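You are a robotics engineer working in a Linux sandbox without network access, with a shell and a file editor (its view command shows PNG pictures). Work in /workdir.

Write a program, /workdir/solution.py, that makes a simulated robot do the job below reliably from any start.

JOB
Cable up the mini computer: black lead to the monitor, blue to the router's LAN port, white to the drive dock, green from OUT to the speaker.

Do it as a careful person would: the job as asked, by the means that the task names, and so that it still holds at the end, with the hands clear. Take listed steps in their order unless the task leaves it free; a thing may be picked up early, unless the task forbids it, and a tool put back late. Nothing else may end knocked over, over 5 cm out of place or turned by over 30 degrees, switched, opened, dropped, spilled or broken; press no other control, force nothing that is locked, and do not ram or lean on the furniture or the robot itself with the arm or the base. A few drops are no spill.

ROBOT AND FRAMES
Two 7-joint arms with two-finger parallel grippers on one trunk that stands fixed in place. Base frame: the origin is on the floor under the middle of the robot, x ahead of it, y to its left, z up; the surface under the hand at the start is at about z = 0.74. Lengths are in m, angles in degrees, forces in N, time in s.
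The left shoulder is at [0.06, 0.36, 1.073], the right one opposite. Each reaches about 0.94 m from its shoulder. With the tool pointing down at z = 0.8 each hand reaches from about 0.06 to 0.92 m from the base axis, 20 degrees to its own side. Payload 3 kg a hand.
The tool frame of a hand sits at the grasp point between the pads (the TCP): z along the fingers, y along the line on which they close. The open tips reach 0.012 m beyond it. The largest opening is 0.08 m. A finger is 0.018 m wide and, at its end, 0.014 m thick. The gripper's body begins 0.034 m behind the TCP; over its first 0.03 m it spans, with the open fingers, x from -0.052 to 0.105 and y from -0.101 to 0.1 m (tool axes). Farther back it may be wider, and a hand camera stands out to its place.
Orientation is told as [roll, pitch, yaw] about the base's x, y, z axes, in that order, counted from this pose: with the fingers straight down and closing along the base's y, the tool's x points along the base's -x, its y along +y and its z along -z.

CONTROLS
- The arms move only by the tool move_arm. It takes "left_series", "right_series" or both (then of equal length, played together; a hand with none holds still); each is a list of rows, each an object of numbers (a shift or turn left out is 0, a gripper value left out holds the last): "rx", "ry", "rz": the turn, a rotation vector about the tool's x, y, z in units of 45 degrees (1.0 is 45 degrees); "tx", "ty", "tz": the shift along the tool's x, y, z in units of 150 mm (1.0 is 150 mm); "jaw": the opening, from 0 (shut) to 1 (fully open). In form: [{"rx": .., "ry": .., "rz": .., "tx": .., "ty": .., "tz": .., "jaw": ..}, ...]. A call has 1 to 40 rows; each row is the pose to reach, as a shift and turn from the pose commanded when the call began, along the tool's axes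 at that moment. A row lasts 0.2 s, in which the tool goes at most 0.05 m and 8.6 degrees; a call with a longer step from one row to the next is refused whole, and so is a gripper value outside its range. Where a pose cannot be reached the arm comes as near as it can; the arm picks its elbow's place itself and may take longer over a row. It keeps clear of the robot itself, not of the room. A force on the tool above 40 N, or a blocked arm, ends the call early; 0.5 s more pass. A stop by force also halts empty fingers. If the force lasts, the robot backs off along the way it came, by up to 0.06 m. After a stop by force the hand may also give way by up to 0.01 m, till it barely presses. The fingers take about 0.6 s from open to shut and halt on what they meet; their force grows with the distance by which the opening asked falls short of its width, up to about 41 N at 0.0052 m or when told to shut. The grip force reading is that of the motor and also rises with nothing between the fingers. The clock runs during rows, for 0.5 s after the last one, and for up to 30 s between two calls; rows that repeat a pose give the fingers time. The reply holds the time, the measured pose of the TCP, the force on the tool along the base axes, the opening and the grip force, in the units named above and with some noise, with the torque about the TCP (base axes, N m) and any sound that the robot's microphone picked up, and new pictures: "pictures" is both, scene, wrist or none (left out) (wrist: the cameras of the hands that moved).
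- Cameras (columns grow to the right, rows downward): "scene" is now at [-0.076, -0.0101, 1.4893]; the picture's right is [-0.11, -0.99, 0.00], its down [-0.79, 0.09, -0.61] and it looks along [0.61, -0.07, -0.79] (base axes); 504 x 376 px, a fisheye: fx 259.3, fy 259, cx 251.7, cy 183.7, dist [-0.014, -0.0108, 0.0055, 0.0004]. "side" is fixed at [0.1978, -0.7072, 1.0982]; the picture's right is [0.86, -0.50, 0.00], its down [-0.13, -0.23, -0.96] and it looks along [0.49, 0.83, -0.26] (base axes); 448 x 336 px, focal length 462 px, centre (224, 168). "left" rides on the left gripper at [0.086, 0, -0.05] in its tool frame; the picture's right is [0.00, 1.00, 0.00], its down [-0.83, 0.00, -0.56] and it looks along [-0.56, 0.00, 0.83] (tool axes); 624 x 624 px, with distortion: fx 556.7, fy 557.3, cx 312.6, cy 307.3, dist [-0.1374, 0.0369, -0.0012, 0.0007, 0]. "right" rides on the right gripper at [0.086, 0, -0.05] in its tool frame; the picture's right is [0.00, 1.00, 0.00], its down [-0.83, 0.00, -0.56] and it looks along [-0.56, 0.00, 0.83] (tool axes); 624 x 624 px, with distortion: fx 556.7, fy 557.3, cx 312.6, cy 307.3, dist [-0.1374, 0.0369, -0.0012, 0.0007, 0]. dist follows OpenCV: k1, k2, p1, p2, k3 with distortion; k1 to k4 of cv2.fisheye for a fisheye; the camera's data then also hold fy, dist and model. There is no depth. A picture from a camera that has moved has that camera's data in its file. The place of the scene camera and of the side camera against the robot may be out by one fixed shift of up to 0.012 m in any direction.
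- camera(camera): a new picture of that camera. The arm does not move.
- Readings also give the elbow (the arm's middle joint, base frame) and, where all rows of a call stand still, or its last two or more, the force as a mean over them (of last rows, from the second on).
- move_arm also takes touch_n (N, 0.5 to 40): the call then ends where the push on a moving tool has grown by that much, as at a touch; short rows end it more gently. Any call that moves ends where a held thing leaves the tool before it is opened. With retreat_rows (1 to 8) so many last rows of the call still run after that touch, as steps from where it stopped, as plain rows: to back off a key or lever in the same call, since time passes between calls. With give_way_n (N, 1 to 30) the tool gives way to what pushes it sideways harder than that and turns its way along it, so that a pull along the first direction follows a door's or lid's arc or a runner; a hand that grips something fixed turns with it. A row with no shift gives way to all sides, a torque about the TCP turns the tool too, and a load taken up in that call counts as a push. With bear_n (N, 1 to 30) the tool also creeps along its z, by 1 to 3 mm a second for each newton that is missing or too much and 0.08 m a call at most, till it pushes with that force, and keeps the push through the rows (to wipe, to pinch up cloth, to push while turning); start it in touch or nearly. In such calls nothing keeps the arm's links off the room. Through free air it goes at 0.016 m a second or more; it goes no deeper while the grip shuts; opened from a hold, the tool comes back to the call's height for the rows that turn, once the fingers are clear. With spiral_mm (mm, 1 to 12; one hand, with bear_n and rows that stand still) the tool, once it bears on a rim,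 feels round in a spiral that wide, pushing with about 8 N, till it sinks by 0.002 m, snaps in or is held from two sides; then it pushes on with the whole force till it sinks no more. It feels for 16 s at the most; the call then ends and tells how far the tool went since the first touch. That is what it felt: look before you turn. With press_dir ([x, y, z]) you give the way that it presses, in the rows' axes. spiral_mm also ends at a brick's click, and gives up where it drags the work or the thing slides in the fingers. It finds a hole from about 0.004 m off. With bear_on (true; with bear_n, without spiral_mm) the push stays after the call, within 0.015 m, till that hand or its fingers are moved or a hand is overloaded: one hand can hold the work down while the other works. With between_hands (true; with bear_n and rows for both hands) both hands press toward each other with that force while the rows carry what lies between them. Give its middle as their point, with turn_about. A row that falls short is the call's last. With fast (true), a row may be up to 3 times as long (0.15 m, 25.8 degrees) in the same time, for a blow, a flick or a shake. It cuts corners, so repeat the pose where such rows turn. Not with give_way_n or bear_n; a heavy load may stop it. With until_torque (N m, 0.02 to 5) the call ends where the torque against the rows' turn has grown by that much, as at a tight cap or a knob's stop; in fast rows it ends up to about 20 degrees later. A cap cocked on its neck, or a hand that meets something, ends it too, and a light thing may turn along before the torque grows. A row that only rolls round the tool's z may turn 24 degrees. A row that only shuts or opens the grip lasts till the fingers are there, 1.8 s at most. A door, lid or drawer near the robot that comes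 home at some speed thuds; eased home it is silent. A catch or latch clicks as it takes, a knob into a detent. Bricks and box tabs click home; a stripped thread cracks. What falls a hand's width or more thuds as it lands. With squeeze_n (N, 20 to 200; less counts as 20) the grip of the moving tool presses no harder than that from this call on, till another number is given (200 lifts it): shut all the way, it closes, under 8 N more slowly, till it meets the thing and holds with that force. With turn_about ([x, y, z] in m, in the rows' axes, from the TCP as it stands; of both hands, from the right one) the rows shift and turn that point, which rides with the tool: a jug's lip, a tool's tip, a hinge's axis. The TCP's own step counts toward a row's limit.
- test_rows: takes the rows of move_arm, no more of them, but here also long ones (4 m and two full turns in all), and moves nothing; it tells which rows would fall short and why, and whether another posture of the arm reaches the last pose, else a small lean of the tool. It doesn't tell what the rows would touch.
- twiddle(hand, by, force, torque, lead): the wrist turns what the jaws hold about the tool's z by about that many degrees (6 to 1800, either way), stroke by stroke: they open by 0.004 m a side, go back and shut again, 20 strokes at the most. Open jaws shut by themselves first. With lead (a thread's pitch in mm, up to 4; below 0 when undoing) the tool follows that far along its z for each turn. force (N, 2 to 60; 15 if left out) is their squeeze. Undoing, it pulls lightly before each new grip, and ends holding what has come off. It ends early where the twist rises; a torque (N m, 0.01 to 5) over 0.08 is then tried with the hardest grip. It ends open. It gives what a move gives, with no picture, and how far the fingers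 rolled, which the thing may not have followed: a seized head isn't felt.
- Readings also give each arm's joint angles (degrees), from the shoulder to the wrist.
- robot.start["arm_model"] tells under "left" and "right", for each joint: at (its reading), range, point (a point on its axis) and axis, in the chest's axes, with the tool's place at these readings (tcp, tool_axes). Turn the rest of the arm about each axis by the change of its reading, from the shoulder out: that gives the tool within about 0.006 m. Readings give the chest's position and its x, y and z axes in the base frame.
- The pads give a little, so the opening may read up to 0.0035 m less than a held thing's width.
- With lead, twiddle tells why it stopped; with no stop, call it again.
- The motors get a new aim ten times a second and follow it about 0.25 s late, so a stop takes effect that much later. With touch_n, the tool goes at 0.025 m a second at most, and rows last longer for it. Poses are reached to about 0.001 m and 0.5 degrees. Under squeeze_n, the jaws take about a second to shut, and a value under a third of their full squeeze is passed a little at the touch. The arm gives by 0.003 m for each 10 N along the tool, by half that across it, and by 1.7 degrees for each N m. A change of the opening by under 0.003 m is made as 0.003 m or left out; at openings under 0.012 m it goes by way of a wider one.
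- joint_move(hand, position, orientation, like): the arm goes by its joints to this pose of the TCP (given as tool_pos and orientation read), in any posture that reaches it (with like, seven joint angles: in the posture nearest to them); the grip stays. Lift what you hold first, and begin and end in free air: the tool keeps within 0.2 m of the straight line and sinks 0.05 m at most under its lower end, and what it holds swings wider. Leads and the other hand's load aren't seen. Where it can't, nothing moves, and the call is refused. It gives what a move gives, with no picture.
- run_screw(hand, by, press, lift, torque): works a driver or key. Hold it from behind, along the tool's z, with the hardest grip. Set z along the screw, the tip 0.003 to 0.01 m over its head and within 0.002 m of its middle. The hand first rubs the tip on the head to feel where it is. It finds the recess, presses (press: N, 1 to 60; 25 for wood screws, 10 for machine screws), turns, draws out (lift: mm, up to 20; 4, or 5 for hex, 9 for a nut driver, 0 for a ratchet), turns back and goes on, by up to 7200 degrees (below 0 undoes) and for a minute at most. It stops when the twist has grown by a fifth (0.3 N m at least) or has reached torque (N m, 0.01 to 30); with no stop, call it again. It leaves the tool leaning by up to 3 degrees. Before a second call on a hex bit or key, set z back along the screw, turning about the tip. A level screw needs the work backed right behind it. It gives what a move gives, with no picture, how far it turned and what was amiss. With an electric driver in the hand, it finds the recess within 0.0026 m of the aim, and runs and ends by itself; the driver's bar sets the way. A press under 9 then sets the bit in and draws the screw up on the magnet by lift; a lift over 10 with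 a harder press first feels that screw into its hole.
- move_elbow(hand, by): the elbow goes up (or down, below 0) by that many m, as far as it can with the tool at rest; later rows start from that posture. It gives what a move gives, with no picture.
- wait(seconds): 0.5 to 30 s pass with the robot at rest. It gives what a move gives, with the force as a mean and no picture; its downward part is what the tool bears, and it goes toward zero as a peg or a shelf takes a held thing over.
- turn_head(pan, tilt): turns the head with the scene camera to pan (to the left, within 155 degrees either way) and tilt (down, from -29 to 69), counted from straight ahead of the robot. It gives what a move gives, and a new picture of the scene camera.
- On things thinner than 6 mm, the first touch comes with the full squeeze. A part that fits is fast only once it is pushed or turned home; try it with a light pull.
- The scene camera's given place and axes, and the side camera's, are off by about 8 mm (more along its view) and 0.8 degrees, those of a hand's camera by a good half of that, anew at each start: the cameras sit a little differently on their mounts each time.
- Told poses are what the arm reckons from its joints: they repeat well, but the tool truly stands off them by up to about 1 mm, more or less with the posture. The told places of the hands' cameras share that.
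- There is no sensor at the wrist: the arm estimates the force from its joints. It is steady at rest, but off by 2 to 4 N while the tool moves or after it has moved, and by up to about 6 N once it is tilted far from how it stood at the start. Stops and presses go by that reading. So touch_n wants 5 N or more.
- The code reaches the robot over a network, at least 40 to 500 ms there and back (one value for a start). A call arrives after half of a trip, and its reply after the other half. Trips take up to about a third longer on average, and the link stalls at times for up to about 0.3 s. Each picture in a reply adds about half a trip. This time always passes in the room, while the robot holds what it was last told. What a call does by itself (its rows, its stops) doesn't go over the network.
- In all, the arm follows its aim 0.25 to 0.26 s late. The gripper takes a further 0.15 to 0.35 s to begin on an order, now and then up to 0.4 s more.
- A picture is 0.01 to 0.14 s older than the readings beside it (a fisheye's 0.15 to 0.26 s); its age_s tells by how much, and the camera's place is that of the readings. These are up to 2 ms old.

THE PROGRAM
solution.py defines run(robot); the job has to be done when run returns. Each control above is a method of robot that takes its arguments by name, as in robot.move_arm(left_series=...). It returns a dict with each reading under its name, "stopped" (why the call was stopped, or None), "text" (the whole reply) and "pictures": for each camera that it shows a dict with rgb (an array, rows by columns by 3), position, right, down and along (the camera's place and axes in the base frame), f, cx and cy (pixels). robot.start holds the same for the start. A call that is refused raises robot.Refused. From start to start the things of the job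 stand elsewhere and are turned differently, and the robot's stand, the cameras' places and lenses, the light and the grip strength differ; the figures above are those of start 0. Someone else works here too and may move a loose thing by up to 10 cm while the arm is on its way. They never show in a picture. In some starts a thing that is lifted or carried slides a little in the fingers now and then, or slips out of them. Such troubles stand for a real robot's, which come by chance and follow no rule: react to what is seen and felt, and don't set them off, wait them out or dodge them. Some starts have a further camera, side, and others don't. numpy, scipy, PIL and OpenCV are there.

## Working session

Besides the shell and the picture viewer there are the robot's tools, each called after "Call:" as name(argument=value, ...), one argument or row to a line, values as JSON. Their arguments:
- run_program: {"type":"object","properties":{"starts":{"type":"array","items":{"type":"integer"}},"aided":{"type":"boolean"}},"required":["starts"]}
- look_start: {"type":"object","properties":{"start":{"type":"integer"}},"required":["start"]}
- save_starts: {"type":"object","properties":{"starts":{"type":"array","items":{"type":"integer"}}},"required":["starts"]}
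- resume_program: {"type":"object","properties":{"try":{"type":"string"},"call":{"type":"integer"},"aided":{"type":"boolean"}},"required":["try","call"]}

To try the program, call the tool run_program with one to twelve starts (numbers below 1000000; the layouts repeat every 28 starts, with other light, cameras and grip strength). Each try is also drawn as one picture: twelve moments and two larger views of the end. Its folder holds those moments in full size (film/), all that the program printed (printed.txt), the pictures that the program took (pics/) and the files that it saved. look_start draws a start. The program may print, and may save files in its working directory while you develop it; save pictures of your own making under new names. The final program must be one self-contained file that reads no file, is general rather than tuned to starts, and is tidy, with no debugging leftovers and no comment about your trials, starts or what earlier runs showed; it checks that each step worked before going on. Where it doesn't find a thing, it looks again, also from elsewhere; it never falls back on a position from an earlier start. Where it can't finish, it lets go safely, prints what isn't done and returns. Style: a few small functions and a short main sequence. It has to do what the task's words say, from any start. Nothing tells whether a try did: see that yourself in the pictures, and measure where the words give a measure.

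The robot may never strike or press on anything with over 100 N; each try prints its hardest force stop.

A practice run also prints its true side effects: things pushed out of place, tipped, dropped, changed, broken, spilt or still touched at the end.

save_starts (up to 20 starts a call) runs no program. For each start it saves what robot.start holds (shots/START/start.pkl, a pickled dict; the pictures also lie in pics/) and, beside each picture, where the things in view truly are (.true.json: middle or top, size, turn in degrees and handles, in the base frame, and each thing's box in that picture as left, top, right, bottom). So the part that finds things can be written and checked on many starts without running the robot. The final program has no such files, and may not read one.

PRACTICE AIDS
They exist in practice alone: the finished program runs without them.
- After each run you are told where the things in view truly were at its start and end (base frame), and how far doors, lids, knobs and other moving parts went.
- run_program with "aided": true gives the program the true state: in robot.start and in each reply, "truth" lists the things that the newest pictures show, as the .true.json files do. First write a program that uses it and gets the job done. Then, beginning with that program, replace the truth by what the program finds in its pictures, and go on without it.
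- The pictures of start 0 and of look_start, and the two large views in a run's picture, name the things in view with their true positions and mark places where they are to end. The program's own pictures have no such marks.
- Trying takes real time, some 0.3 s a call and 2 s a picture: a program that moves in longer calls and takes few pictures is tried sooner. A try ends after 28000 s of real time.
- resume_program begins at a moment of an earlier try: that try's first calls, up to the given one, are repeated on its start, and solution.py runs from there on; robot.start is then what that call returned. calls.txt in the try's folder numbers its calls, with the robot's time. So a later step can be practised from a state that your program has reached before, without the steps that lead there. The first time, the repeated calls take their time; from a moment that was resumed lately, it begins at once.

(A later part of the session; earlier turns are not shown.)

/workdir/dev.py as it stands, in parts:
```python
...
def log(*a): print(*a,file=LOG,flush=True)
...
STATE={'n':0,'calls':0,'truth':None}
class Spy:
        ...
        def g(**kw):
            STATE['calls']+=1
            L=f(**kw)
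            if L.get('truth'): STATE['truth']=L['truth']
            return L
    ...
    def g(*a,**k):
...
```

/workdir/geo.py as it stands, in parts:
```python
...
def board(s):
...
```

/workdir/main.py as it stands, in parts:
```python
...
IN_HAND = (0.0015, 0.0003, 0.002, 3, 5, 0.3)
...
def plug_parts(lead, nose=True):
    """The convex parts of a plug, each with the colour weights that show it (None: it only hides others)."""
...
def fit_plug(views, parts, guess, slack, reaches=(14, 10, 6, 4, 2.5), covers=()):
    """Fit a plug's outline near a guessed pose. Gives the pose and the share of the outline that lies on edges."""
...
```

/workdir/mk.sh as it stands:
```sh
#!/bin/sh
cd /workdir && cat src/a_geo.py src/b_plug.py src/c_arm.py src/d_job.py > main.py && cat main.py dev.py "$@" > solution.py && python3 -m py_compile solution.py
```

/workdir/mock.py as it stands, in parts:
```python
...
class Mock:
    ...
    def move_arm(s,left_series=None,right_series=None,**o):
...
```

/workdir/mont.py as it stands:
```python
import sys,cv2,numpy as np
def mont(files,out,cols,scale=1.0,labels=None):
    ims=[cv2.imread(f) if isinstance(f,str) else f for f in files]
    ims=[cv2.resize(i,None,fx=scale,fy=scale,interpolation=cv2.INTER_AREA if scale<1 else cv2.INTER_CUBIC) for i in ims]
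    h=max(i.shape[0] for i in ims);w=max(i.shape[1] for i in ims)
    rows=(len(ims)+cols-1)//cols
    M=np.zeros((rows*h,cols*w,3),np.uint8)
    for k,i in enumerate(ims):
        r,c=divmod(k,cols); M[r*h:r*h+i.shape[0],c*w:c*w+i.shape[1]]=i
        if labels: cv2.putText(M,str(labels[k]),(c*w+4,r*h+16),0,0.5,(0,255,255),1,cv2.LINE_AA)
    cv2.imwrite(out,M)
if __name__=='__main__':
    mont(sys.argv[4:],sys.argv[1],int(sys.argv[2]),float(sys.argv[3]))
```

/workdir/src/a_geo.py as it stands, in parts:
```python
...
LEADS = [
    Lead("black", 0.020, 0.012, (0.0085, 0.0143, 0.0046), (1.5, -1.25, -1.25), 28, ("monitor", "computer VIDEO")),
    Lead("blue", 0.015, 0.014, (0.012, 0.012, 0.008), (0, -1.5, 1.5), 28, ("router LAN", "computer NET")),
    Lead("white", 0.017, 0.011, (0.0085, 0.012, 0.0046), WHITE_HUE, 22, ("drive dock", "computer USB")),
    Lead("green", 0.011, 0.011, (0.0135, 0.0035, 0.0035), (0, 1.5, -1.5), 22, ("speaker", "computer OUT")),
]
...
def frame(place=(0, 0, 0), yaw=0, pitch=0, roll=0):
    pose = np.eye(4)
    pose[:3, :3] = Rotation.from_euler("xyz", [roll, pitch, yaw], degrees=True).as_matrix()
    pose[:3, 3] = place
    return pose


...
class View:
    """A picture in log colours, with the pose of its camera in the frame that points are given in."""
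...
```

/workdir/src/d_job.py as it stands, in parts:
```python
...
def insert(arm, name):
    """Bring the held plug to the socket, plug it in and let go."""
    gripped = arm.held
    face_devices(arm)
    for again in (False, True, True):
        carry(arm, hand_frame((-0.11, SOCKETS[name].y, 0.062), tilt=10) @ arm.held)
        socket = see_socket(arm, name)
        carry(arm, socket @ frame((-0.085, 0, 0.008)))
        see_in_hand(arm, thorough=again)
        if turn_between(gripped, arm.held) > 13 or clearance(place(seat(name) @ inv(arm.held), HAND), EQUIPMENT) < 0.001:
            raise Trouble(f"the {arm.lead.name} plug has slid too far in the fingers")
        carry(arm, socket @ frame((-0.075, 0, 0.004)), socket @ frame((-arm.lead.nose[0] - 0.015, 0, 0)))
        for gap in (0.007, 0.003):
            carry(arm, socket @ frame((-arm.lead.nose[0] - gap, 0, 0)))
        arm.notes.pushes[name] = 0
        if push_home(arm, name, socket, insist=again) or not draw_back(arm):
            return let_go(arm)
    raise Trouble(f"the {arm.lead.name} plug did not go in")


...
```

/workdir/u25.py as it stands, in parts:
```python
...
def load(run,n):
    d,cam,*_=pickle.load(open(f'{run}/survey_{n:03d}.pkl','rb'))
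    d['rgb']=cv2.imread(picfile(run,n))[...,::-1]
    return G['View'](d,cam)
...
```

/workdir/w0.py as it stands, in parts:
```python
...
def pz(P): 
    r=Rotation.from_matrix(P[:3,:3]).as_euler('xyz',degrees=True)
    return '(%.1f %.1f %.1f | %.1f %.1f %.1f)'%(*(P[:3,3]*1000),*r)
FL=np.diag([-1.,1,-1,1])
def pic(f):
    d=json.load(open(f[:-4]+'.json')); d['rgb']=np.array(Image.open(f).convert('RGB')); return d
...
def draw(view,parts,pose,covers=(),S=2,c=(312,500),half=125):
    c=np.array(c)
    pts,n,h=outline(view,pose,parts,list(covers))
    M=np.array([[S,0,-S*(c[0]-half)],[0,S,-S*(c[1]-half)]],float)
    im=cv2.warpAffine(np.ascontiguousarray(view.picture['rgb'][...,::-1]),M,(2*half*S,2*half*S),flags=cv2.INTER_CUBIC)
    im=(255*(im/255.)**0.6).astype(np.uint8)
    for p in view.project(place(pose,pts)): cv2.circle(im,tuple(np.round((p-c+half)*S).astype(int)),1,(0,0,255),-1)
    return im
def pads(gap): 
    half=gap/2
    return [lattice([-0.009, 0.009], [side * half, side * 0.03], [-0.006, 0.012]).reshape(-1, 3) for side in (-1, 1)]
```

```bash
cd /workdir && sed -i 's/for again in (False, True, True):/for again in (False, True):/' src/d_job.py && cat > x6.py <<'E'

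# fault injection: misjudge the hold on the first look, as after a slide in the fingers
import random
RNG=random.Random()
_sih=see_in_hand
def see_in_hand(arm,thorough):
    _sih(arm,thorough)
    if not STATE.get('seeded'): RNG.seed(int(abs(arm.board[0,3])*1e6)); STATE['seeded']=1
    if (not thorough and RNG.random()<0.55) or (thorough and RNG.random()<0.2):
        roll,pitch=RNG.choice([(5,0),(-5,0),(0,5),(0,-5),(4,3),(0,2.5)])
        c=frame((-0.018,0,0)); arm.held=arm.held@c@frame(roll=roll,pitch=pitch)@inv(c)
        log('  INJECT',roll,pitch,thorough)
E
./mk.sh && cat brief.sh && cat > w7.py <<'E'
from w0 import *
L={l.name:l for l in LEADS}
R=pickle.load(open('hand.pkl','rb'))
ims=[];lab=[]
for key in ('7001/pics/228','7009/pics/247','7009/pics/280'):
    r=[r for r in R if key in r['f']][0]; lead=L[r['lead']]; parts=plug_parts(lead,nose=False); P=pads(lead.width-0.001)
    v=View(pic(r['f']),r['mount']); g=r['guess'].copy(); print(key,pz(FL@g)); g[1,3]=0
    gs=[frame((x,0,0.01+z),pitch=q)@frame((0,0,-0.01))@g for x,z,q in product((0,0.005,-0.005,0.009,-0.009),(0,-0.004,0.004),(0,10,-10))]
    fits=sorted([fit_plug([v],parts,q,IN_HAND,covers=P) for q in gs],key=lambda f:-f[1])
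    print([ (pz(FL@f[0]),round(f[1],2)) for f in fits[:2]])
    ims.append(draw(v,parts,fits[0][0],P,c=(312,480),half=144)); lab.append(key)
mont(ims,'v/w7.png',3,0.6,lab)
E
python3 w7.py
```

```text
#!/bin/sh
for r in "$@"; do echo "== $r"; grep -E '^> (insert|shift|push_again|recover)|push_home|see_seated|see_in_hand|fit hand|^!!|heard: (pop|thud)|END|passed its limit' $r/log.txt | sed 's/np.float64//g' | cut -c1-150 | awk '/^> insert/{printf "\n%s %s %s|",$3,$4,$5; next} /fit hand/{sub(/.*change/,""); printf " hand%s",$0; next} /see_in_hand/{next} /push_home/{sub(/.*push_home/,""); printf "%s",$0; next} /see_seated/{sub(/.*see_seated/,""); printf "\n      seen%s",$0; next} {printf "\n   %s",$0}'; echo; done
7001/pics/228 (16.3 1.0 -16.4 | 2.0 21.0 -0.2)
[('(24.6 -0.2 -18.4 | 0.7 23.7 -0.0)', np.float64(0.65)), ('(15.8 0.4 -16.9 | 0.7 31.5 -0.3)', np.float64(0.6))]
7009/pics/247 (21.8 4.2 -20.1 | -0.3 27.2 -0.3)
[('(16.0 -0.9 -20.3 | -0.0 26.7 -0.3)', np.float64(1.0)), ('(15.9 -0.9 -20.3 | -0.0 26.7 -0.4)', np.float64(1.0))]
7009/pics/280 (19.2 -0.4 -26.2 | 4.3 30.0 0.2)
[('(19.4 -0.7 -25.6 | 3.3 30.3 0.2)', np.float64(0.83)), ('(22.1 -0.4 -28.8 | 2.5 31.6 0.5)', np.float64(0.82))]
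```

View /workdir/v/w7.png

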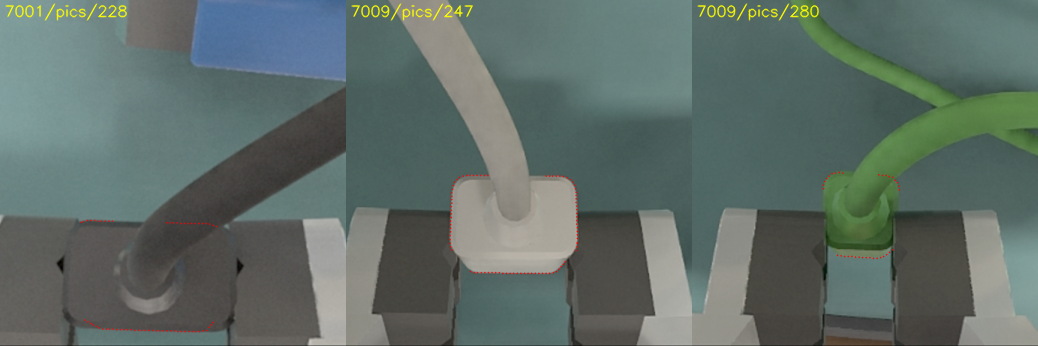

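Call:
run_program(
  starts=[7001,5024],
  aided=true,
)

```text
start 7001: the program ran to its end; ended at 563 s after 324 calls; force stops 0; side effects: none; picture: runs/032_start7001/film.png
truly, at the start (base frame, m): black lead middle [0.725, 0.283, 0.749]; black plug middle [0.729, 0.137, 0.752], turned 173.0 degrees; black plug middle [0.688, 0.142, 0.752], turned 173.0 degrees; blue lead middle [0.65, 0.292, 0.749]; blue plug middle [0.654, 0.144, 0.753], turned 173.0 degrees; blue plug middle [0.612, 0.149, 0.753], turned 173.0 degrees; white lead middle [0.597, -0.155, 0.748]; white plug middle [0.635, -0.014, 0.751], turned -7.0 degrees; white plug middle [0.593, -0.009, 0.751], turned -7.0 degrees; green lead middle [0.672, -0.164, 0.748]; green plug middle [0.711, -0.02, 0.751], turned -7.0 degrees; green plug middle [0.669, -0.015, 0.751], turned -7.0 degrees; speaker middle [0.794, -0.248, 0.821], turned -97.0 degrees; door lever middle [0.389, 0.622, 1.021], turned to -0.0 degrees (shut 0.0, open 40.0); drive dock middle [0.809, -0.119, 0.807], turned -97.0 degrees; teal job board middle [0.741, 0.055, 0.766], turned -97.0 degrees
truly, at the end (base frame, m): black lead middle [0.681, 0.251, 0.76]; black plug middle [0.776, 0.118, 0.78], turned -99.0 degrees; black plug middle [0.805, 0.361, 0.78], turned -93.0 degrees; blue lead middle [0.643, 0.172, 0.758]; blue plug middle [0.786, 0.19, 0.78], turned -97.0 degrees; blue plug middle [0.774, 0.083, 0.78], turned -98.0 degrees; white lead middle [0.622, -0.039, 0.759]; white plug middle [0.748, -0.113, 0.78], turned -96.0 degrees; white plug middle [0.768, 0.049, 0.78], turned -95.0 degrees; green lead middle [0.659, -0.107, 0.764]; green plug middle [0.766, 0.016, 0.78], turned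 -97.0 degrees; green plug middle [0.736, -0.242, 0.78], turned -97.0 degrees; door lever middle [0.389, 0.622, 1.021], turned to -0.0 degrees (shut 0.0, open 40.0)
truly, parts that move: door lever turns from 0 (shut) to 40 (open) degrees: -0 at the start, -0 to -0 on the way, -0 at the end
All four leads are plugged in at both ends.

start 5024: the program ran to its end; ended at 556 s after 320 calls; force stops 0; side effects: none; picture: runs/032_start5024/film.png
truly, at the start (base frame, m): black lead middle [0.721, 0.225, 0.749]; black plug middle [0.726, 0.079, 0.752], turned 174.0 degrees; black plug middle [0.684, 0.084, 0.752], turned 174.0 degrees; blue lead middle [0.645, 0.233, 0.749]; blue plug middle [0.65, 0.085, 0.753], turned 174.0 degrees; blue plug middle [0.608, 0.09, 0.753], turned 174.0 degrees; white lead middle [0.595, -0.214, 0.748]; white plug middle [0.632, -0.073, 0.751], turned -6.0 degrees; white plug middle [0.591, -0.068, 0.751], turned -6.0 degrees; green lead middle [0.671, -0.222, 0.748]; green plug middle [0.708, -0.079, 0.751], turned -6.0 degrees; green plug middle [0.667, -0.074, 0.751], turned -6.0 degrees; small monitor middle [0.86, 0.297, 0.837], turned -96.0 degrees; door lever middle [0.389, 0.572, 1.021], turned to -0.0 degrees (shut 0.0, open 40.0); router middle [0.843, 0.148, 0.816], turned -96.0 degrees; speaker middle [0.793, -0.306, 0.821], turned -96.0 degrees
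truly, at the end (base frame, m): black lead middle [0.677, 0.193, 0.76]; black plug middle [0.773, 0.06, 0.78], turned -98.0 degrees; black plug middle [0.799, 0.303, 0.78], turned -94.0 degrees; blue lead middle [0.64, 0.115, 0.758]; blue plug middle [0.782, 0.132, 0.78], turned -96.0 degrees; blue plug middle [0.771, 0.026, 0.78], turned -98.0 degrees; white lead middle [0.62, -0.097, 0.759]; white plug middle [0.746, -0.171, 0.78], turned -95.0 degrees; white plug middle [0.765, -0.009, 0.78], turned -94.0 degrees; green lead middle [0.656, -0.165, 0.764]; green plug middle [0.764, -0.042, 0.78], turned -96.0 degrees; green plug middle [0.735, -0.3, 0.78], turned -97.0 degrees; door lever middle [0.389, 0.572, 1.021], turned to -0.0 degrees (shut 0.0, open 40.0); speaker middle [0.793, -0.306, 0.821], turned -96.0 degrees
truly, parts that move: door lever turns from 0 (shut) to 40 (open) degrees: -0 at the start, -0 to -0 on the way, -0 at the end
All four leads are plugged in at both ends.
```

```bash
cd /workdir && ./mk.sh x6.py && echo built
```

```text
built
```

Call:
run_program(
  starts=[7001,5024,7007],
  aided=true,
)

```text
start 7001: the program crashed; ended at 78 s after 52 calls; force stops 0; side effects: cab black lead b is still touched; picture: runs/033_start7001/film.png
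truly, at the start (base frame, m): black lead middle [0.725, 0.283, 0.749]; black plug middle [0.729, 0.137, 0.752], turned 173.0 degrees; black plug middle [0.688, 0.142, 0.752], turned 173.0 degrees; blue lead middle [0.65, 0.292, 0.749]; blue plug middle [0.654, 0.144, 0.753], turned 173.0 degrees; blue plug middle [0.612, 0.149, 0.753], turned 173.0 degrees; white lead middle [0.597, -0.155, 0.748]; white plug middle [0.635, -0.014, 0.751], turned -7.0 degrees; white plug middle [0.593, -0.009, 0.751], turned -7.0 degrees; green lead middle [0.672, -0.164, 0.748]; green plug middle [0.711, -0.02, 0.751], turned -7.0 degrees; green plug middle [0.669, -0.015, 0.751], turned -7.0 degrees; speaker middle [0.794, -0.248, 0.821], turned -97.0 degrees; door lever middle [0.389, 0.622, 1.021], turned to -0.0 degrees (shut 0.0, open 40.0); drive dock middle [0.809, -0.119, 0.807], turned -97.0 degrees; teal job board middle [0.741, 0.055, 0.766], turned -97.0 degrees
truly, at the end (base frame, m): black lead middle [0.617, 0.275, 0.765]; black plug middle [0.728, 0.138, 0.752], turned -150.0 degrees; black plug middle [0.7, 0.373, 0.784], turned -98.0 degrees; blue lead middle [0.65, 0.292, 0.749]; blue plug middle [0.653, 0.144, 0.753], turned 173.0 degrees; blue plug middle [0.612, 0.149, 0.753], turned 173.0 degrees; white lead middle [0.597, -0.155, 0.748]; white plug middle [0.635, -0.014, 0.751], turned -7.0 degrees; white plug middle [0.593, -0.009, 0.751], turned -7.0 degrees; green lead middle [0.672, -0.164, 0.748]; green plug middle [0.711, -0.02, 0.751], turned -7.0 degrees; green plug middle [0.669, -0.015, 0.751], turned -7.0 degrees; small monitor middle [0.865, 0.354, 0.837], turned -97.0 degrees; router middle [0.847, 0.205, 0.816], turned -97.0 degrees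; teal job board middle [0.741, 0.055, 0.766], turned -97.0 degrees; mini computer middle [0.828, 0.045, 0.777], turned -97.0 degrees
truly, parts that move: door lever turns from 0 (shut) to 40 (open) degrees: -0 at the start, -0 to -0 on the way, -0 at the end
Traceback (most recent call last):
  File "solution.py", line 1186, in run
    try: _run(Spy(robot))
         ~~~~^^^^^^^^^^^^
  File "solution.py", line 1078, in run
    if not connect(arms, lead, name)]
           ~~~~~~~^^^^^^^^^^^^^^^^^^
  File "solution.py", line 1156, in g
    try: r=f(*a,**k); flush()
           ~^^^^^^^^
  File "solution.py", line 1045, in connect
    insert(fetch(arms, lead, name), name)
    ~~~~~~^^^^^^^^^^^^^^^^^^^^^^^^^^^^^^^
  File "solution.py", line 1156, in g
    try: r=f(*a,**k); flush()
           ~^^^^^^^^
  File "solution.py", line 984, in insert
    see_in_hand(arm, thorough=again)
    ~~~~~~~~~~~^^^^^^^^^^^^^^^^^^^^^
  File "solution.py", line 1194, in see_in_hand
    _sih(arm,thorough)
    ~~~~^^^^^^^^^^^^^^
  File "solution.py", line 1161, in g
    if show: log('  =',name,show(r,*a))
                            ~~~~^^^^^^
TypeError: <lambda>() takes 2 positional arguments but 3 were given

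start 5024: the program crashed; ended at 83 s after 53 calls; force stops 0; side effects: cab black lead b is still touched; picture: runs/033_start5024/film.png
truly, at the start (base frame, m): black lead middle [0.721, 0.225, 0.749]; black plug middle [0.726, 0.079, 0.752], turned 174.0 degrees; black plug middle [0.684, 0.084, 0.752], turned 174.0 degrees; blue lead middle [0.645, 0.233, 0.749]; blue plug middle [0.65, 0.085, 0.753], turned 174.0 degrees; blue plug middle [0.608, 0.09, 0.753], turned 174.0 degrees; white lead middle [0.595, -0.214, 0.748]; white plug middle [0.632, -0.073, 0.751], turned -6.0 degrees; white plug middle [0.591, -0.068, 0.751], turned -6.0 degrees; green lead middle [0.671, -0.222, 0.748]; green plug middle [0.708, -0.079, 0.751], turned -6.0 degrees; green plug middle [0.667, -0.074, 0.751], turned -6.0 degrees; small monitor middle [0.86, 0.297, 0.837], turned -96.0 degrees; door lever middle [0.389, 0.572, 1.021], turned to -0.0 degrees (shut 0.0, open 40.0); router middle [0.843, 0.148, 0.816], turned -96.0 degrees; speaker middle [0.793, -0.306, 0.821], turned -96.0 degrees
truly, at the end (base frame, m): black lead middle [0.612, 0.216, 0.765]; black plug middle [0.723, 0.08, 0.752], turned -148.0 degrees; black plug middle [0.695, 0.315, 0.783], turned -99.0 degrees; blue lead middle [0.645, 0.233, 0.749]; blue plug middle [0.649, 0.085, 0.753], turned 174.0 degrees; blue plug middle [0.608, 0.09, 0.753], turned 174.0 degrees; white lead middle [0.595, -0.214, 0.748]; white plug middle [0.632, -0.073, 0.751], turned -6.0 degrees; white plug middle [0.591, -0.068, 0.751], turned -6.0 degrees; green lead middle [0.671, -0.222, 0.748]; green plug middle [0.708, -0.079, 0.751], turned -6.0 degrees; green plug middle [0.667,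 -0.074, 0.751], turned -6.0 degrees; small monitor middle [0.86, 0.297, 0.837], turned -96.0 degrees; router middle [0.843, 0.148, 0.816], turned -96.0 degrees; teal job board middle [0.738, -0.003, 0.766], turned -96.0 degrees; mini computer middle [0.825, -0.013, 0.777], turned -96.0 degrees
truly, parts that move: door lever turns from 0 (shut) to 40 (open) degrees: -0 at the start, -0 to -0 on the way, -0 at the end
Traceback (most recent call last):
  File "solution.py", line 1186, in run
    try: _run(Spy(robot))
         ~~~~^^^^^^^^^^^^
  File "solution.py", line 1078, in run
    if not connect(arms, lead, name)]
           ~~~~~~~^^^^^^^^^^^^^^^^^^
  File "solution.py", line 1156, in g
    try: r=f(*a,**k); flush()
           ~^^^^^^^^
  File "solution.py", line 1045, in connect
    insert(fetch(arms, lead, name), name)
    ~~~~~~^^^^^^^^^^^^^^^^^^^^^^^^^^^^^^^
  File "solution.py", line 1156, in g
    try: r=f(*a,**k); flush()
           ~^^^^^^^^
  File "solution.py", line 984, in insert
    see_in_hand(arm, thorough=again)
    ~~~~~~~~~~~^^^^^^^^^^^^^^^^^^^^^
  File "solution.py", line 1194, in see_in_hand
    _sih(arm,thorough)
    ~~~~^^^^^^^^^^^^^^
  File "solution.py", line 1161, in g
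    if show: log('  =',name,show(r,*a))
                            ~~~~^^^^^^
TypeError: <lambda>() takes 2 positional arguments but 3 were given

start 7007: the program crashed; ended at 79 s after 56 calls; force stops 0; side effects: cab black lead b is still touched; picture: runs/033_start7007/film.png
truly, at the start (base frame, m): black lead middle [0.713, 0.304, 0.749]; black plug middle [0.738, 0.16, 0.752], turned -178.0 degrees; black plug middle [0.695, 0.159, 0.752], turned -178.0 degrees; blue lead middle [0.637, 0.302, 0.749]; blue plug middle [0.662, 0.156, 0.753], turned -178.0 degrees; blue plug middle [0.62, 0.155, 0.753], turned -178.0 degrees; white lead middle [0.649, -0.148, 0.748]; white plug middle [0.666, -0.003, 0.751], turned 2.0 degrees; white plug middle [0.624, -0.004, 0.751], turned 2.0 degrees; green lead middle [0.725, -0.146, 0.748]; green plug middle [0.742, 0.002, 0.751], turned 2.0 degrees; green plug middle [0.7, 0.001, 0.751], turned 2.0 degrees; speaker middle [0.857, -0.212, 0.821], turned -88.0 degrees; drive dock middle [0.853, -0.082, 0.807], turned -88.0 degrees; door lever middle [0.389, 0.672, 1.021], turned to -0.0 degrees (shut 0.0, open 40.0); teal job board middle [0.761, 0.08, 0.766], turned -88.0 degrees
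truly, at the end (base frame, m): black lead middle [0.605, 0.28, 0.765]; black plug middle [0.735, 0.161, 0.752], turned -142.0 degrees; black plug middle [0.67, 0.389, 0.784], turned -89.0 degrees; blue lead middle [0.637, 0.302, 0.749]; blue plug middle [0.661, 0.156, 0.753], turned -178.0 degrees; blue plug middle [0.62, 0.155, 0.753], turned -178.0 degrees; white lead middle [0.649, -0.148, 0.748]; white plug middle [0.666, -0.003, 0.751], turned 2.0 degrees; white plug middle [0.624, -0.004, 0.751], turned 2.0 degrees; green lead middle [0.725, -0.146, 0.748]; green plug middle [0.742, 0.002, 0.751], turned 2.0 degrees; green plug middle [0.7, 0.001, 0.751], turned 2.0 degrees; small monitor middle [0.84, 0.395, 0.837], turned -88.0 degrees; router middle [0.844, 0.245, 0.816], turned -88.0 degrees; teal job board middle [0.761, 0.08, 0.766], turned -88.0 degrees; mini computer middle [0.849, 0.083, 0.777], turned -88.0 degrees
truly, parts that move: door lever turns from 0 (shut) to 40 (open) degrees: -0 at the start, -0 to -0 on the way, -0 at the end
Traceback (most recent call last):
  File "solution.py", line 1186, in run
    try: _run(Spy(robot))
         ~~~~^^^^^^^^^^^^
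  File "solution.py", line 1078, in run
    if not connect(arms, lead, name)]
           ~~~~~~~^^^^^^^^^^^^^^^^^^
  File "solution.py", line 1156, in g
    try: r=f(*a,**k); flush()
           ~^^^^^^^^
  File "solution.py", line 1045, in connect
    insert(fetch(arms, lead, name), name)
    ~~~~~~^^^^^^^^^^^^^^^^^^^^^^^^^^^^^^^
  File "solution.py", line 1156, in g
    try: r=f(*a,**k); flush()
           ~^^^^^^^^
  File "solution.py", line 984, in insert
    see_in_hand(arm, thorough=again)
    ~~~~~~~~~~~^^^^^^^^^^^^^^^^^^^^^
  File "solution.py", line 1194, in see_in_hand
    _sih(arm,thorough)
    ~~~~^^^^^^^^^^^^^^
  File "solution.py", line 1161, in g
    if show: log('  =',name,show(r,*a))
                            ~~~~^^^^^^
TypeError: <lambda>() takes 2 positional arguments but 3 were given
```

```bash
cd /workdir && for r in runs/033_*; do echo "== $r"; grep -E '^> (insert|push_again|recover|shift)|INJECT|push_home|went since|fit hand|^!!|END|passed its limit|heard: (pop|thud)' $r/log.txt | sed -E 's/.*went since the first touch: (\[[^]]*\]).*/ spiral\1/; s/np\.(True|False)_/\1/; s/.*fit hand #[0-9]+ change \([^|]*\|([^)]*)\) score ([0-9.]+).*/ fit(\1 s\2)/; s/ *= push_home \((True|False), .([A-Z-]+)., .\(([-0-9.]+) .*/ =>\2 \1 \3/' | cut -c1-130 | awk '/^> |^!!|END/{printf "\n%s",$0; next}{printf "%s",$0}'; echo; done
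```

```text
== runs/033_start5024

> insert left monitor fit( 4.7 0.1 0.1 s0.85)
END real 125 s
== runs/033_start7001

> insert left monitor fit( 3.2 -1.3 0.0 s0.82)
END real 116 s
== runs/033_start7007

> insert left monitor fit( -0.0 -1.4 0.0 s0.84)
END real 121 s
```

```bash
cd /workdir && sed -i 's/_sih(arm,thorough)/_sih(arm,thorough=thorough)/' x6.py && ./mk.sh x6.py && cat > b2.sh <<'E'
for r in "$@"; do echo "== $r"; grep -E '^> (insert|push_again|recover|shift)|INJECT|push_home|went since|fit hand|^!!|END|passed its limit|heard: (pop|thud)' $r/log.txt | sed -E 's/.*went since the first touch: (\[[^]]*\]).*/ spiral\1/; s/np\.(True|False)_/\1/; s/.*fit hand #[0-9]+ change \([^|]*\|([^)]*)\) score ([0-9.]+).*/ fit(\1 s\2)/; s/ *= push_home \((True|False), .([A-Z-]+)., .\(([-0-9.]+) .*/ =>\2 \1 \3/' | cut -c1-130 | awk '/^> |^!!|END/{printf "\n%s",$0; next}{printf "%s",$0}'; echo; done
E
echo ok
```

```text
ok
```

Call:
run_program(
  starts=[7001,5024,7007],
  aided=true,
)

```text
start 7001: the program ran to its end; ended at 738 s after 412 calls; force stops 0; side effects: none; picture: runs/034_start7001/film.png
truly, at the start (base frame, m): black lead middle [0.725, 0.283, 0.749]; black plug middle [0.729, 0.137, 0.752], turned 173.0 degrees; black plug middle [0.688, 0.142, 0.752], turned 173.0 degrees; blue lead middle [0.65, 0.292, 0.749]; blue plug middle [0.654, 0.144, 0.753], turned 173.0 degrees; blue plug middle [0.612, 0.149, 0.753], turned 173.0 degrees; white lead middle [0.597, -0.155, 0.748]; white plug middle [0.635, -0.014, 0.751], turned -7.0 degrees; white plug middle [0.593, -0.009, 0.751], turned -7.0 degrees; green lead middle [0.672, -0.164, 0.748]; green plug middle [0.711, -0.02, 0.751], turned -7.0 degrees; green plug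 middle [0.669, -0.015, 0.751], turned -7.0 degrees; speaker middle [0.794, -0.248, 0.821], turned -97.0 degrees; door lever middle [0.389, 0.622, 1.021], turned to -0.0 degrees (shut 0.0, open 40.0); drive dock middle [0.809, -0.119, 0.807], turned -97.0 degrees; teal job board middle [0.741, 0.055, 0.766], turned -97.0 degrees
truly, at the end (base frame, m): black lead middle [0.687, 0.253, 0.76]; black plug middle [0.776, 0.118, 0.78], turned -100.0 degrees; black plug middle [0.805, 0.361, 0.78], turned -94.0 degrees; blue lead middle [0.658, 0.198, 0.758]; blue plug middle [0.786, 0.19, 0.78], turned -96.0 degrees; blue plug middle [0.774, 0.084, 0.78], turned -100.0 degrees; white lead middle [0.622, -0.039, 0.759]; white plug middle [0.748, -0.113, 0.78], turned -95.0 degrees; white plug middle [0.768, 0.049, 0.779], turned -95.0 degrees; green lead middle [0.659, -0.107, 0.765]; green plug middle [0.766, 0.016, 0.78], turned -97.0 degrees; green plug middle [0.736, -0.241, 0.78], turned -97.0 degrees; door lever middle [0.389, 0.622, 1.021], turned to -0.0 degrees (shut 0.0, open 40.0)
truly, parts that move: door lever turns from 0 (shut) to 40 (open) degrees: -0 at the start, -0 to -0 on the way, -0 at the end
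Trying again, black lead to computer VIDEO: the black plug did not go in.
All four leads are plugged in at both ends.

start 5024: the program ran to its end; ended at 716 s after 399 calls; force stops 0; side effects: none; picture: runs/034_start5024/film.png
truly, at the start (base frame, m): black lead middle [0.721, 0.225, 0.749]; black plug middle [0.726, 0.079, 0.752], turned 174.0 degrees; black plug middle [0.684, 0.084, 0.752], turned 174.0 degrees; blue lead middle [0.645, 0.233, 0.749]; blue plug middle [0.65, 0.085, 0.753], turned 174.0 degrees; blue plug middle [0.608, 0.09, 0.753], turned 174.0 degrees; white lead middle [0.595, -0.214, 0.748]; white plug middle [0.632, -0.073, 0.751], turned -6.0 degrees; white plug middle [0.591, -0.068, 0.751], turned -6.0 degrees; green lead middle [0.671, -0.222, 0.748]; green plug middle [0.708, -0.079, 0.751], turned -6.0 degrees; green plug middle [0.667, -0.074, 0.751], turned -6.0 degrees; small monitor middle [0.86, 0.297, 0.837], turned -96.0 degrees; door lever middle [0.389, 0.572, 1.021], turned to -0.0 degrees (shut 0.0, open 40.0); router middle [0.843, 0.148, 0.816], turned -96.0 degrees; speaker middle [0.793, -0.306, 0.821], turned -96.0 degrees
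truly, at the end (base frame, m): black lead middle [0.677, 0.194, 0.76]; black plug middle [0.773, 0.06, 0.78], turned -100.0 degrees; black plug middle [0.8, 0.303, 0.78], turned -94.0 degrees; blue lead middle [0.639, 0.114, 0.758]; blue plug middle [0.782, 0.132, 0.78], turned -96.0 degrees; blue plug middle [0.771, 0.026, 0.78], turned -98.0 degrees; white lead middle [0.62, -0.099, 0.759]; white plug middle [0.747, -0.171, 0.78], turned -95.0 degrees; white plug middle [0.765, -0.009, 0.78], turned -92.0 degrees; green lead middle [0.655, -0.165, 0.764]; green plug middle [0.764, -0.042, 0.78], turned -96.0 degrees; green plug middle [0.735, -0.3, 0.78], turned -97.0 degrees; door lever middle [0.389, 0.572, 1.021], turned to -0.0 degrees (shut 0.0, open 40.0); speaker middle [0.794, -0.306, 0.821], turned -96.0 degrees
truly, parts that move: door lever turns from 0 (shut) to 40 (open) degrees: -0 at the start, -0 to -0 on the way, -0 at the end
Trying again, white lead to computer USB: the white plug did not go in.
All four leads are plugged in at both ends.

start 7007: the program ran to its end; ended at 706 s after 412 calls; force stops 1, the hardest at 49 N; side effects: none; picture: runs/034_start7007/film.png
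truly, at the start (base frame, m): black lead middle [0.713, 0.304, 0.749]; black plug middle [0.738, 0.16, 0.752], turned -178.0 degrees; black plug middle [0.695, 0.159, 0.752], turned -178.0 degrees; blue lead middle [0.637, 0.302, 0.749]; blue plug middle [0.662, 0.156, 0.753], turned -178.0 degrees; blue plug middle [0.62, 0.155, 0.753], turned -178.0 degrees; white lead middle [0.649, -0.148, 0.748]; white plug middle [0.666, -0.003, 0.751], turned 2.0 degrees; white plug middle [0.624, -0.004, 0.751], turned 2.0 degrees; green lead middle [0.725, -0.146, 0.748]; green plug middle [0.742, 0.002, 0.751], turned 2.0 degrees; green plug middle [0.7, 0.001, 0.751], turned 2.0 degrees; speaker middle [0.857, -0.212, 0.821], turned -88.0 degrees; drive dock middle [0.853, -0.082, 0.807], turned -88.0 degrees; door lever middle [0.389, 0.672, 1.021], turned to -0.0 degrees (shut 0.0, open 40.0); teal job board middle [0.761, 0.08, 0.766], turned -88.0 degrees
truly, at the end (base frame, m): black lead middle [0.675, 0.267, 0.76]; black plug middle [0.787, 0.147, 0.78], turned -90.0 degrees; black plug middle [0.781, 0.393, 0.78], turned -87.0 degrees; blue lead middle [0.648, 0.184, 0.758]; blue plug middle [0.787, 0.222, 0.78], turned -89.0 degrees; blue plug middle [0.791, 0.113, 0.78], turned -90.0 degrees; white lead middle [0.658, -0.028, 0.759]; white plug middle [0.793, -0.085, 0.78], turned -88.0 degrees; white plug middle [0.79, 0.079, 0.78], turned -89.0 degrees; green lead middle [0.703, -0.091, 0.764]; green plug middle [0.793, 0.045, 0.78], turned -88.0 degrees; green plug middle [0.799, -0.213, 0.78], turned -89.0 degrees; door lever middle [0.389, 0.672, 1.021], turned to -0.0 degrees (shut 0.0, open 40.0)
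truly, parts that move: door lever turns from 0 (shut) to 40 (open) degrees: -0 at the start, -0 to -0 on the way, -0 at the end
All four leads are plugged in at both ends.
```

```bash
cd /workdir && sh b2.sh runs/034_*; cp old/main_025.py solution.py
```

```text
== runs/034_start5024

> insert left monitor fit( 0.3 0.3 0.0 s0.81) =>SNAP True -0.5
> insert left computer VIDEO fit( 1.6 -0.2 0.2 s0.84)  INJECT 0 5 False =>SNAP True -0.3
> insert left router LAN fit( 0.4 0.7 -0.1 s0.85) =>SNAP True -3.6
> insert left computer NET fit( -0.1 -0.2 -0.1 s0.86)  INJECT 0 5 False =>NO-SNAP False -4.9
> push_again left blue computer NET spiral[0.0065, 0.0002, 0.0019] =>SNAP True -0.4
> insert right drive dock fit( -0.0 -0.5 0.1 s0.99)  INJECT 4 3 False =>NO-SNAP False -7.2 fit( -3.9 -5.9 0.5 s0.99) =>SNAP True -1.1
> insert right computer USB fit( 0.3 -0.3 0.1 s0.99)  INJECT 0 -5 False =>NO-SNAP False -6.1 fit( -0.1 4.2 -0.1 s1.00)  INJECT -5 0 True spiral[0.0016, -0.0017, 0.0028] =>NO-SNAP False -10.2
!! insert #256 the white plug did not go in
> recover left
> recover right
> insert right computer USB fit( -0.4 -0.4 -0.1 s1.00) =>SNAP True -0.0
> insert right speaker fit( -5.2 6.1 -0.2 s0.81)  INJECT 5 0 False =>SNAP True 1.9
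> shift right
> insert right computer OUT fit( -2.9 -0.3 -0.1 s0.92) =>SNAP True 0.5
END real 1193 s
== runs/034_start7001

> insert left monitor fit( 1.1 -1.1 0.2 s0.86) =>SNAP True 0.4
> insert left computer VIDEO fit( 0.8 -0.5 1.2 s0.79)  INJECT 0 -5 False =>NO-SNAP False -6.9 fit( 6.2 6.2 0.8 s0.81)  INJECT 5 0 True spiral[0.0011, 0.0008, 0.0018] =>NO-SNAP False -9.4
!! insert #104 the black plug did not go in
> recover left
> recover right
> shift left
> insert left computer VIDEO fit( 2.4 -2.3 -0.0 s0.82)  INJECT 0 5 False =>SNAP True 0.2
> insert left router LAN fit( 2.0 -1.9 -0.1 s0.94)  INJECT 5 0 False =>NO-SNAP False -8.7 fit( -4.0 -0.8 -0.0 s0.91) =>SNAP True -1.5
> insert left computer NET fit( 2.6 -4.7 -0.2 s0.97)  INJECT 4 3 False =>SNAP True 2.7
> insert right drive dock fit( -0.7 -0.2 0.3 s0.97) =>SNAP True -1.0
> insert right computer USB fit( 0.9 -3.0 0.2 s0.99)  INJECT 0 5 False =>SNAP True 0.0
> insert right speaker fit( -5.3 4.8 -0.3 s0.77) =>SNAP True 0.4
> shift right
> insert left computer OUT fit( -0.2 0.6 0.3 s0.89) =>SNAP True -1.1
END real 1207 s
== runs/034_start7007

> insert left monitor fit( 0.5 0.3 0.1 s0.85)  INJECT 4 3 False =>NO-SNAP False -3.8 fit( -4.1 -3.0 -0.8 s0.91) =>SNAP True 2.9
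> insert left computer VIDEO fit( 0.4 -1.4 0.3 s0.87) =>SNAP True 1.2
> insert left router LAN fit( -0.5 0.8 -0.2 s0.91)  INJECT 5 0 False =>NO-SNAP False -11.6 fit( -4.7 0.1 -0.2 s0.90) =>SNAP True -1.4
> insert left computer NET fit( 0.0 1.1 -0.2 s0.94)  INJECT -5 0 False =>NO-SNAP False -11.6 fit( 4.6 0.2 -0.1 s0.94)  INJECT 4 3 True spiral[0.0114, -0.0006, 0.0023] =>SNAP True -0.2
> insert right drive dock fit( -0.2 -0.4 0.4 s1.00)  INJECT 0 5 False spiral[0.0025, -0.0009, 0.0013] =>SNAP True -1.3
> insert right computer USB fit( 0.1 0.2 0.1 s0.99) =>SNAP True -1.8
> insert right speaker fit( -0.9 -1.0 0.0 s0.94)  INJECT -5 0 False =>SNAP True 1.1
> shift right
> insert left computer OUT fit( -0.5 -0.5 0.1 s0.95) =>SNAP True -1.0
> push_again right white computer USB spiral[0.0007, -0.0004, -0.0004] =>NO-SNAP True -0.4
> push_again right white computer USB spiral[0.0003, -0.0003, 0.0] =>NO-SNAP True 0.9
END real 1212 s
```

```bash
cd /workdir && L=runs/034_start7007/log.txt; grep -nE '#[0-9]+ t=' $L | grep -vE 'TOUCH' | grep -E 'stopped|limit|40 N|above' | cut -c1-330; echo; grep -nE 'see_seated|^> connect' $L | tail -22 | cut -c1-170 | paste - - | cut -c1-220; echo; n=$(grep -n '^> push_again' $L | head -1 | cut -d: -f1); sed -n "$n,$((n+14))p" $L | cut -c1-200; ls runs/034_start7007/seat_* | tr '\n' ' '
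```

```text
215:   #193 t=303 l 3 (-18.1 32.3 42.6 | -0.8 -14.7 1.1) F [-3.8  1.4  2.3] gap 14.0  stopped in row 3 (left hand): it sank and bears again, or is held from two sides; the commanded pose is now the measured one ['the left tool went since the first touch: [0.0114, -0.0006, 0.0023]', 'heard: snap'] j [ 38 -23  83  11]
256:   #227 t=369 r 3 (-19.3 -165.9 43.3 | -0.5 -16.5 0.4) F [-1.  -0.3  3.8] gap 16.0  stopped in row 3 (right hand): it sank and bears again, or is held from two sides; the commanded pose is now the measured one ['the right tool went since the first touch: [0.0025, -0.0009, 0.0013]', 'heard: snap'] j [21  1 80 30]
432:   #364 t=612 r 3 (-19.8 -2.8 42.0 | -0.4 -16.1 0.4) F [-5.2 -2.1  4. ] gap 16.1  stopped in row 3 (right hand): the force on the tool passed its limit at 49 N (the readings are from after the stop); the commanded pose is now the measured one ['the right tool went since the first touch: [0.0007, -0.0004, -0.0004]'] j [31  4 

441:  = see_seated ('(-0.3 -0.8 0.5 | -0.4 -1.0 -0.1)', 'TRUE tip 8.4 of 8.5 (mini computer face 1.4)')	458:  = see_seated ('(0.6 -0.9 0.7 | -0.6 -0.9 -0.3)', 'TRUE tip 9.4 of 8.5 (mini computer face 1.4)')
459:> connect green speaker	462:  = see_seated ('(1.0 0.6 0.5 | 0.4 -0.2 -0.8)', 'TRUE tip 13.0 of 13.5 (speaker face 1.3)')
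463:> connect green computer OUT	467:  = see_seated ('(0.2 -1.6 -0.2 | -1.2 0.3 0.1)', 'TRUE tip 13.7 of 13.5 (mini computer face 2.7)')
468:> connect black monitor	471:  = see_seated ('(3.8 -1.6 0.2 | 0.1 -0.0 1.1)', 'TRUE tip 8.5 of 8.5 (small monitor face 5.9)')
472:> connect black computer VIDEO	475:  = see_seated ('(1.4 -1.2 -0.8 | 0.3 0.6 -1.8)', 'TRUE tip 8.8 of 8.5 (mini computer face 2.7)')
476:> connect blue router LAN	479:  = see_seated ('(1.8 -0.5 0.1 | 0.1 0.1 -0.3)', 'TRUE tip 12.7 of 12.0 (router face 3.5)')
480:> connect blue computer NET	483:  = see_seated ('(1.5 -1.4 0.2 | 0.3 0.0 -1.1)', 'TRUE tip 13.6 of 12.0 (mini computer face 2.7)')
484:> connect white drive dock	488:  = see_seated ('(-0.5 -0.9 0.8 | 0.1 -0.7 0.5)', 'TRUE tip 8.4 of 8.5 (drive dock face 0.9)')
489:> connect white computer USB	492:  = see_seated ('(0.7 -0.6 0.6 | -0.4 -0.9 -0.1)', 'TRUE tip 9.4 of 8.5 (mini computer face 1.4)')
493:> connect green speaker	496:  = see_seated ('(1.2 0.7 0.4 | 0.3 -0.2 -0.8)', 'TRUE tip 13.0 of 13.5 (speaker face 1.3)')
497:> connect green computer OUT	501:  = see_seated ('(0.5 -1.6 -0.1 | -1.3 0.2 0.1)', 'TRUE tip 13.7 of 13.5 (mini computer face 2.7)')

> push_again right white computer USB
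> take right white
   #359 t=591 r 9 (-22.0 -1.9 87.0 | -0.5 -15.4 1.9) F [ 0.2 -0.5  2.1] gap 21.8    j [30  6 45 37]
   #360 t=592 r 2 (-22.0 -2.9 81.4 | -0.5 -16.0 1.4) F [ 1.5 -0.4  3.5] gap 21.8    j [30  5 46 38]
   #361 t=595 r 11 (-21.6 -2.6 42.0 | -1.0 -15.9 2.0) F [ 0.5 -0.3  2.8] gap 21.8 7   j [31  5 39 37]
   #362 t=596 r 3 (-21.6 -2.5 42.0 | -1.0 -15.9 2.1) F [ 0.6 -0.   2.8] gap 16.2    j [31  5 39 37]
   #363 t=598 r 11 (-20.4 -2.4 42.5 | -0.9 -15.3 1.6) F [-5.3 -1.2  2.4] gap 16.1 22 TOUCH  j [31  5 34 36]
   #364 t=612 r 3 (-19.8 -2.8 42.0 | -0.4 -16.1 0.4) F [-5.2 -2.1  4. ] gap 16.1  stopped in row 3 (right hand): the force on the tool passed its limit at 49 N (the readings are from after the stop); 
   #365 t=613 r 3 (-20.7 -3.0 41.9 | -0.3 -16.4 0.5) F [7.6 3.2 0.4] gap 16.1 15   j [31  4 41 38]
   #366 t=614 r 2 (-20.7 -2.9 42.0 | -0.4 -16.2 0.4) F [-0.8  0.6  3.1] gap 16.1    j [31  4 40 38]
  = push_home (True, 'NO-SNAP', '(-0.4 -0.9 0.7 | -0.4 -1.2 0.3)')
   #367 t=616 r 3 (-20.7 -2.9 42.0 | -0.4 -16.2 0.4) F [-0.5  0.6  3.3] gap 21.1    j [31  4 40 38]
   #368 t=617 r 3 (-27.2 -2.6 63.1 | -0.4 -16.2 0.4) F [1.3 0.7 2.4] gap 21.1    j [31  4 48 40]
   #369 t=618 r 3 (-42.1 -2.3 92.9 | -0.4 -16.3 0.4) F [-0.8 -0.4  2.7] gap 36.1    j [31  4 59 41]
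   #370 t=620 r 8 (-121.4 -45.5 192.9 | 0.0 10.1 -0.1) F [0.8 0.4 1.6] gap 30.1    j [24 12 64 32]
runs/034_start7007/seat_080.jpg runs/034_start7007/seat_111.jpg runs/034_start7007/seat_155.jpg runs/034_start7007/seat_200.jpg runs/034_start7007/seat_234.jpg runs/034_start7007/seat_265.jpg runs/034_start7007/seat_296.jpg runs/034_start7007/seat_344.jpg runs/034_start7007/seat_346.jpg runs/034_start7007/seat_348.jpg runs/034_start7007/seat_350.jpg runs/034_start7007/seat_352.jpg runs/034_start7007/seat_356.jpg runs/034_start7007/seat_358.jpg runs/034_start7007/seat_371.jpg runs/034_start7007/seat_384.jpg runs/034_start7007/seat_386.jpg runs/034_start7007/seat_390.jpg runs/034_start7007/seat_392.jpg runs/034_start7007/seat_394.jpg runs/034_start7007/seat_396.jpg runs/034_start7007/seat_398.jpg runs/034_start7007/seat_402.jpg runs/034_start7007/seat_404.jpg runs/034_start7007/seat_406.jpg runs/034_start7007/seat_410.jpg 
```

```bash
cd /workdir && L=runs/034_start7007/log.txt; grep -nE -A5 '^> connect white computer USB' $L | grep -E 'seat' | cut -c1-170; grep -nE 'fit seat #(265|358|371|384|406)' $L | cut -c1-150; grep -nE 'pop|thud' $L | cut -c1-200; python3 mont.py v/w8.png 4 0.8 runs/034_start7007/seat_{265,358,371,384}.jpg; sed -n '/> shift right/,/> connect black monitor/p' $L | grep -vE '^   #' | cut -c1-160 | head -24
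```

```text
423-  fit seat #358 change (-1.4 -0.2 1.3 | -0.6 -0.8 1.5) score 0.98 (first 0.95 of 5)
424-  = see_seated ('(-1.4 -0.2 1.3 | -0.6 -0.8 1.5)', 'TRUE tip 8.4 of 8.5 (mini computer face 0.4)')
491-  fit seat #404 change (0.7 -0.6 0.6 | -0.4 -0.9 -0.1) score 1.00 (first 1.00 of 5)
492-  = see_seated ('(0.7 -0.6 0.6 | -0.4 -0.9 -0.1)', 'TRUE tip 9.4 of 8.5 (mini computer face 1.4)')
301:  fit seat #265 change (0.4 0.2 0.6 | -0.5 -0.6 -0.4) score 1.00 (first 1.00 of 5)
423:  fit seat #358 change (-1.4 -0.2 1.3 | -0.6 -0.8 1.5) score 0.98 (first 0.95 of 5)
440:  fit seat #371 change (-0.3 -0.8 0.5 | -0.4 -1.0 -0.1) score 1.00 (first 1.00 of 5)
457:  fit seat #384 change (0.6 -0.9 0.7 | -0.6 -0.9 -0.3) score 1.00 (first 1.00 of 5)
495:  fit seat #406 change (1.2 0.7 0.4 | 0.3 -0.2 -0.8) score 0.97 (first 0.97 of 7)
> shift right
  survey #313 green(-78.3 -84.7 5.5|-0 -0 49) green(11.5 -315.8 5.5|0 0 -179)
  = choose_grasp left firm cost 1.4 (-82.2 -88.9 15.8 | -1.0 -15.0 48.8) open 19.1 strain 0.95
  survey #319 green(-78.4 -84.5 5.5|-0 -0 48)
  = choose_grasp left firm cost 1.4 (-82.3 -88.6 15.8 | -1.1 -15.0 48.7) open 19.1 strain 0.95
> take left green
> insert left computer OUT
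  = see_socket ('computer OUT', '(1.4 0.7 -0.3 | 0.0 0.0 0.0)')
  fit hand #333 change (1.0 -1.3 0.9 | -0.5 -0.5 0.1) score 0.95 (first 0.95 of 1)
  = see_in_hand (18.6 -1.3 -14.8 | 0.5 14.5 0.1)
  = push_home (True, 'SNAP', '(-1.0 -0.6 0.4 | -0.2 0.1 -0.2)')
  fit seat #344 change (-0.3 -0.6 -0.3 | -1.1 0.3 -0.4) score 1.00 (first 1.00 of 7)
  = see_seated ('(-0.3 -0.6 -0.3 | -1.1 0.3 -0.4)', 'TRUE tip 13.7 of 13.5 (mini computer face 1.7)')
> connect black monitor
```

View /workdir/v/w8.png

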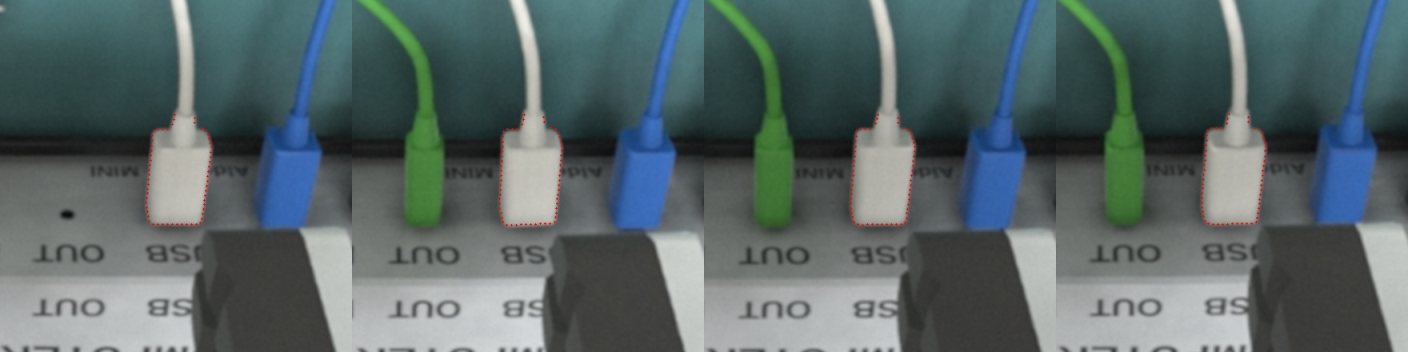

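```bash
cd /workdir && cat > solution.py <<'E'
import numpy as np
from scipy.spatial.transform import Rotation
def run(robot):
    s=robot.start
    def show(r): print(r['t'],r['right_tool_pos'],r['right_orientation'],r['right_contact_force'],r.get('right_mean force'),r.get('stopped'))
    show(s)
    R=Rotation.from_euler('xyz',s['right_orientation'],degrees=True).as_matrix()@np.diag([-1.,1,-1])
    d=R.T@np.array([np.cos(np.radians(1.9)),np.sin(np.radians(1.9)),0])
    show(robot.move_arm(right_series=[{}]*3,bear_n=30,press_dir=d.tolist()))
    for pull in (0.0035,0.0015,0.0015):
        v=-d*pull/0.15
        show(robot.move_arm(right_series=[dict(tx=v[0]*k,ty=v[1]*k,tz=v[2]*k) for k in (0.5,1,1)],touch_n=15))
E
```

```text
(no output)
```

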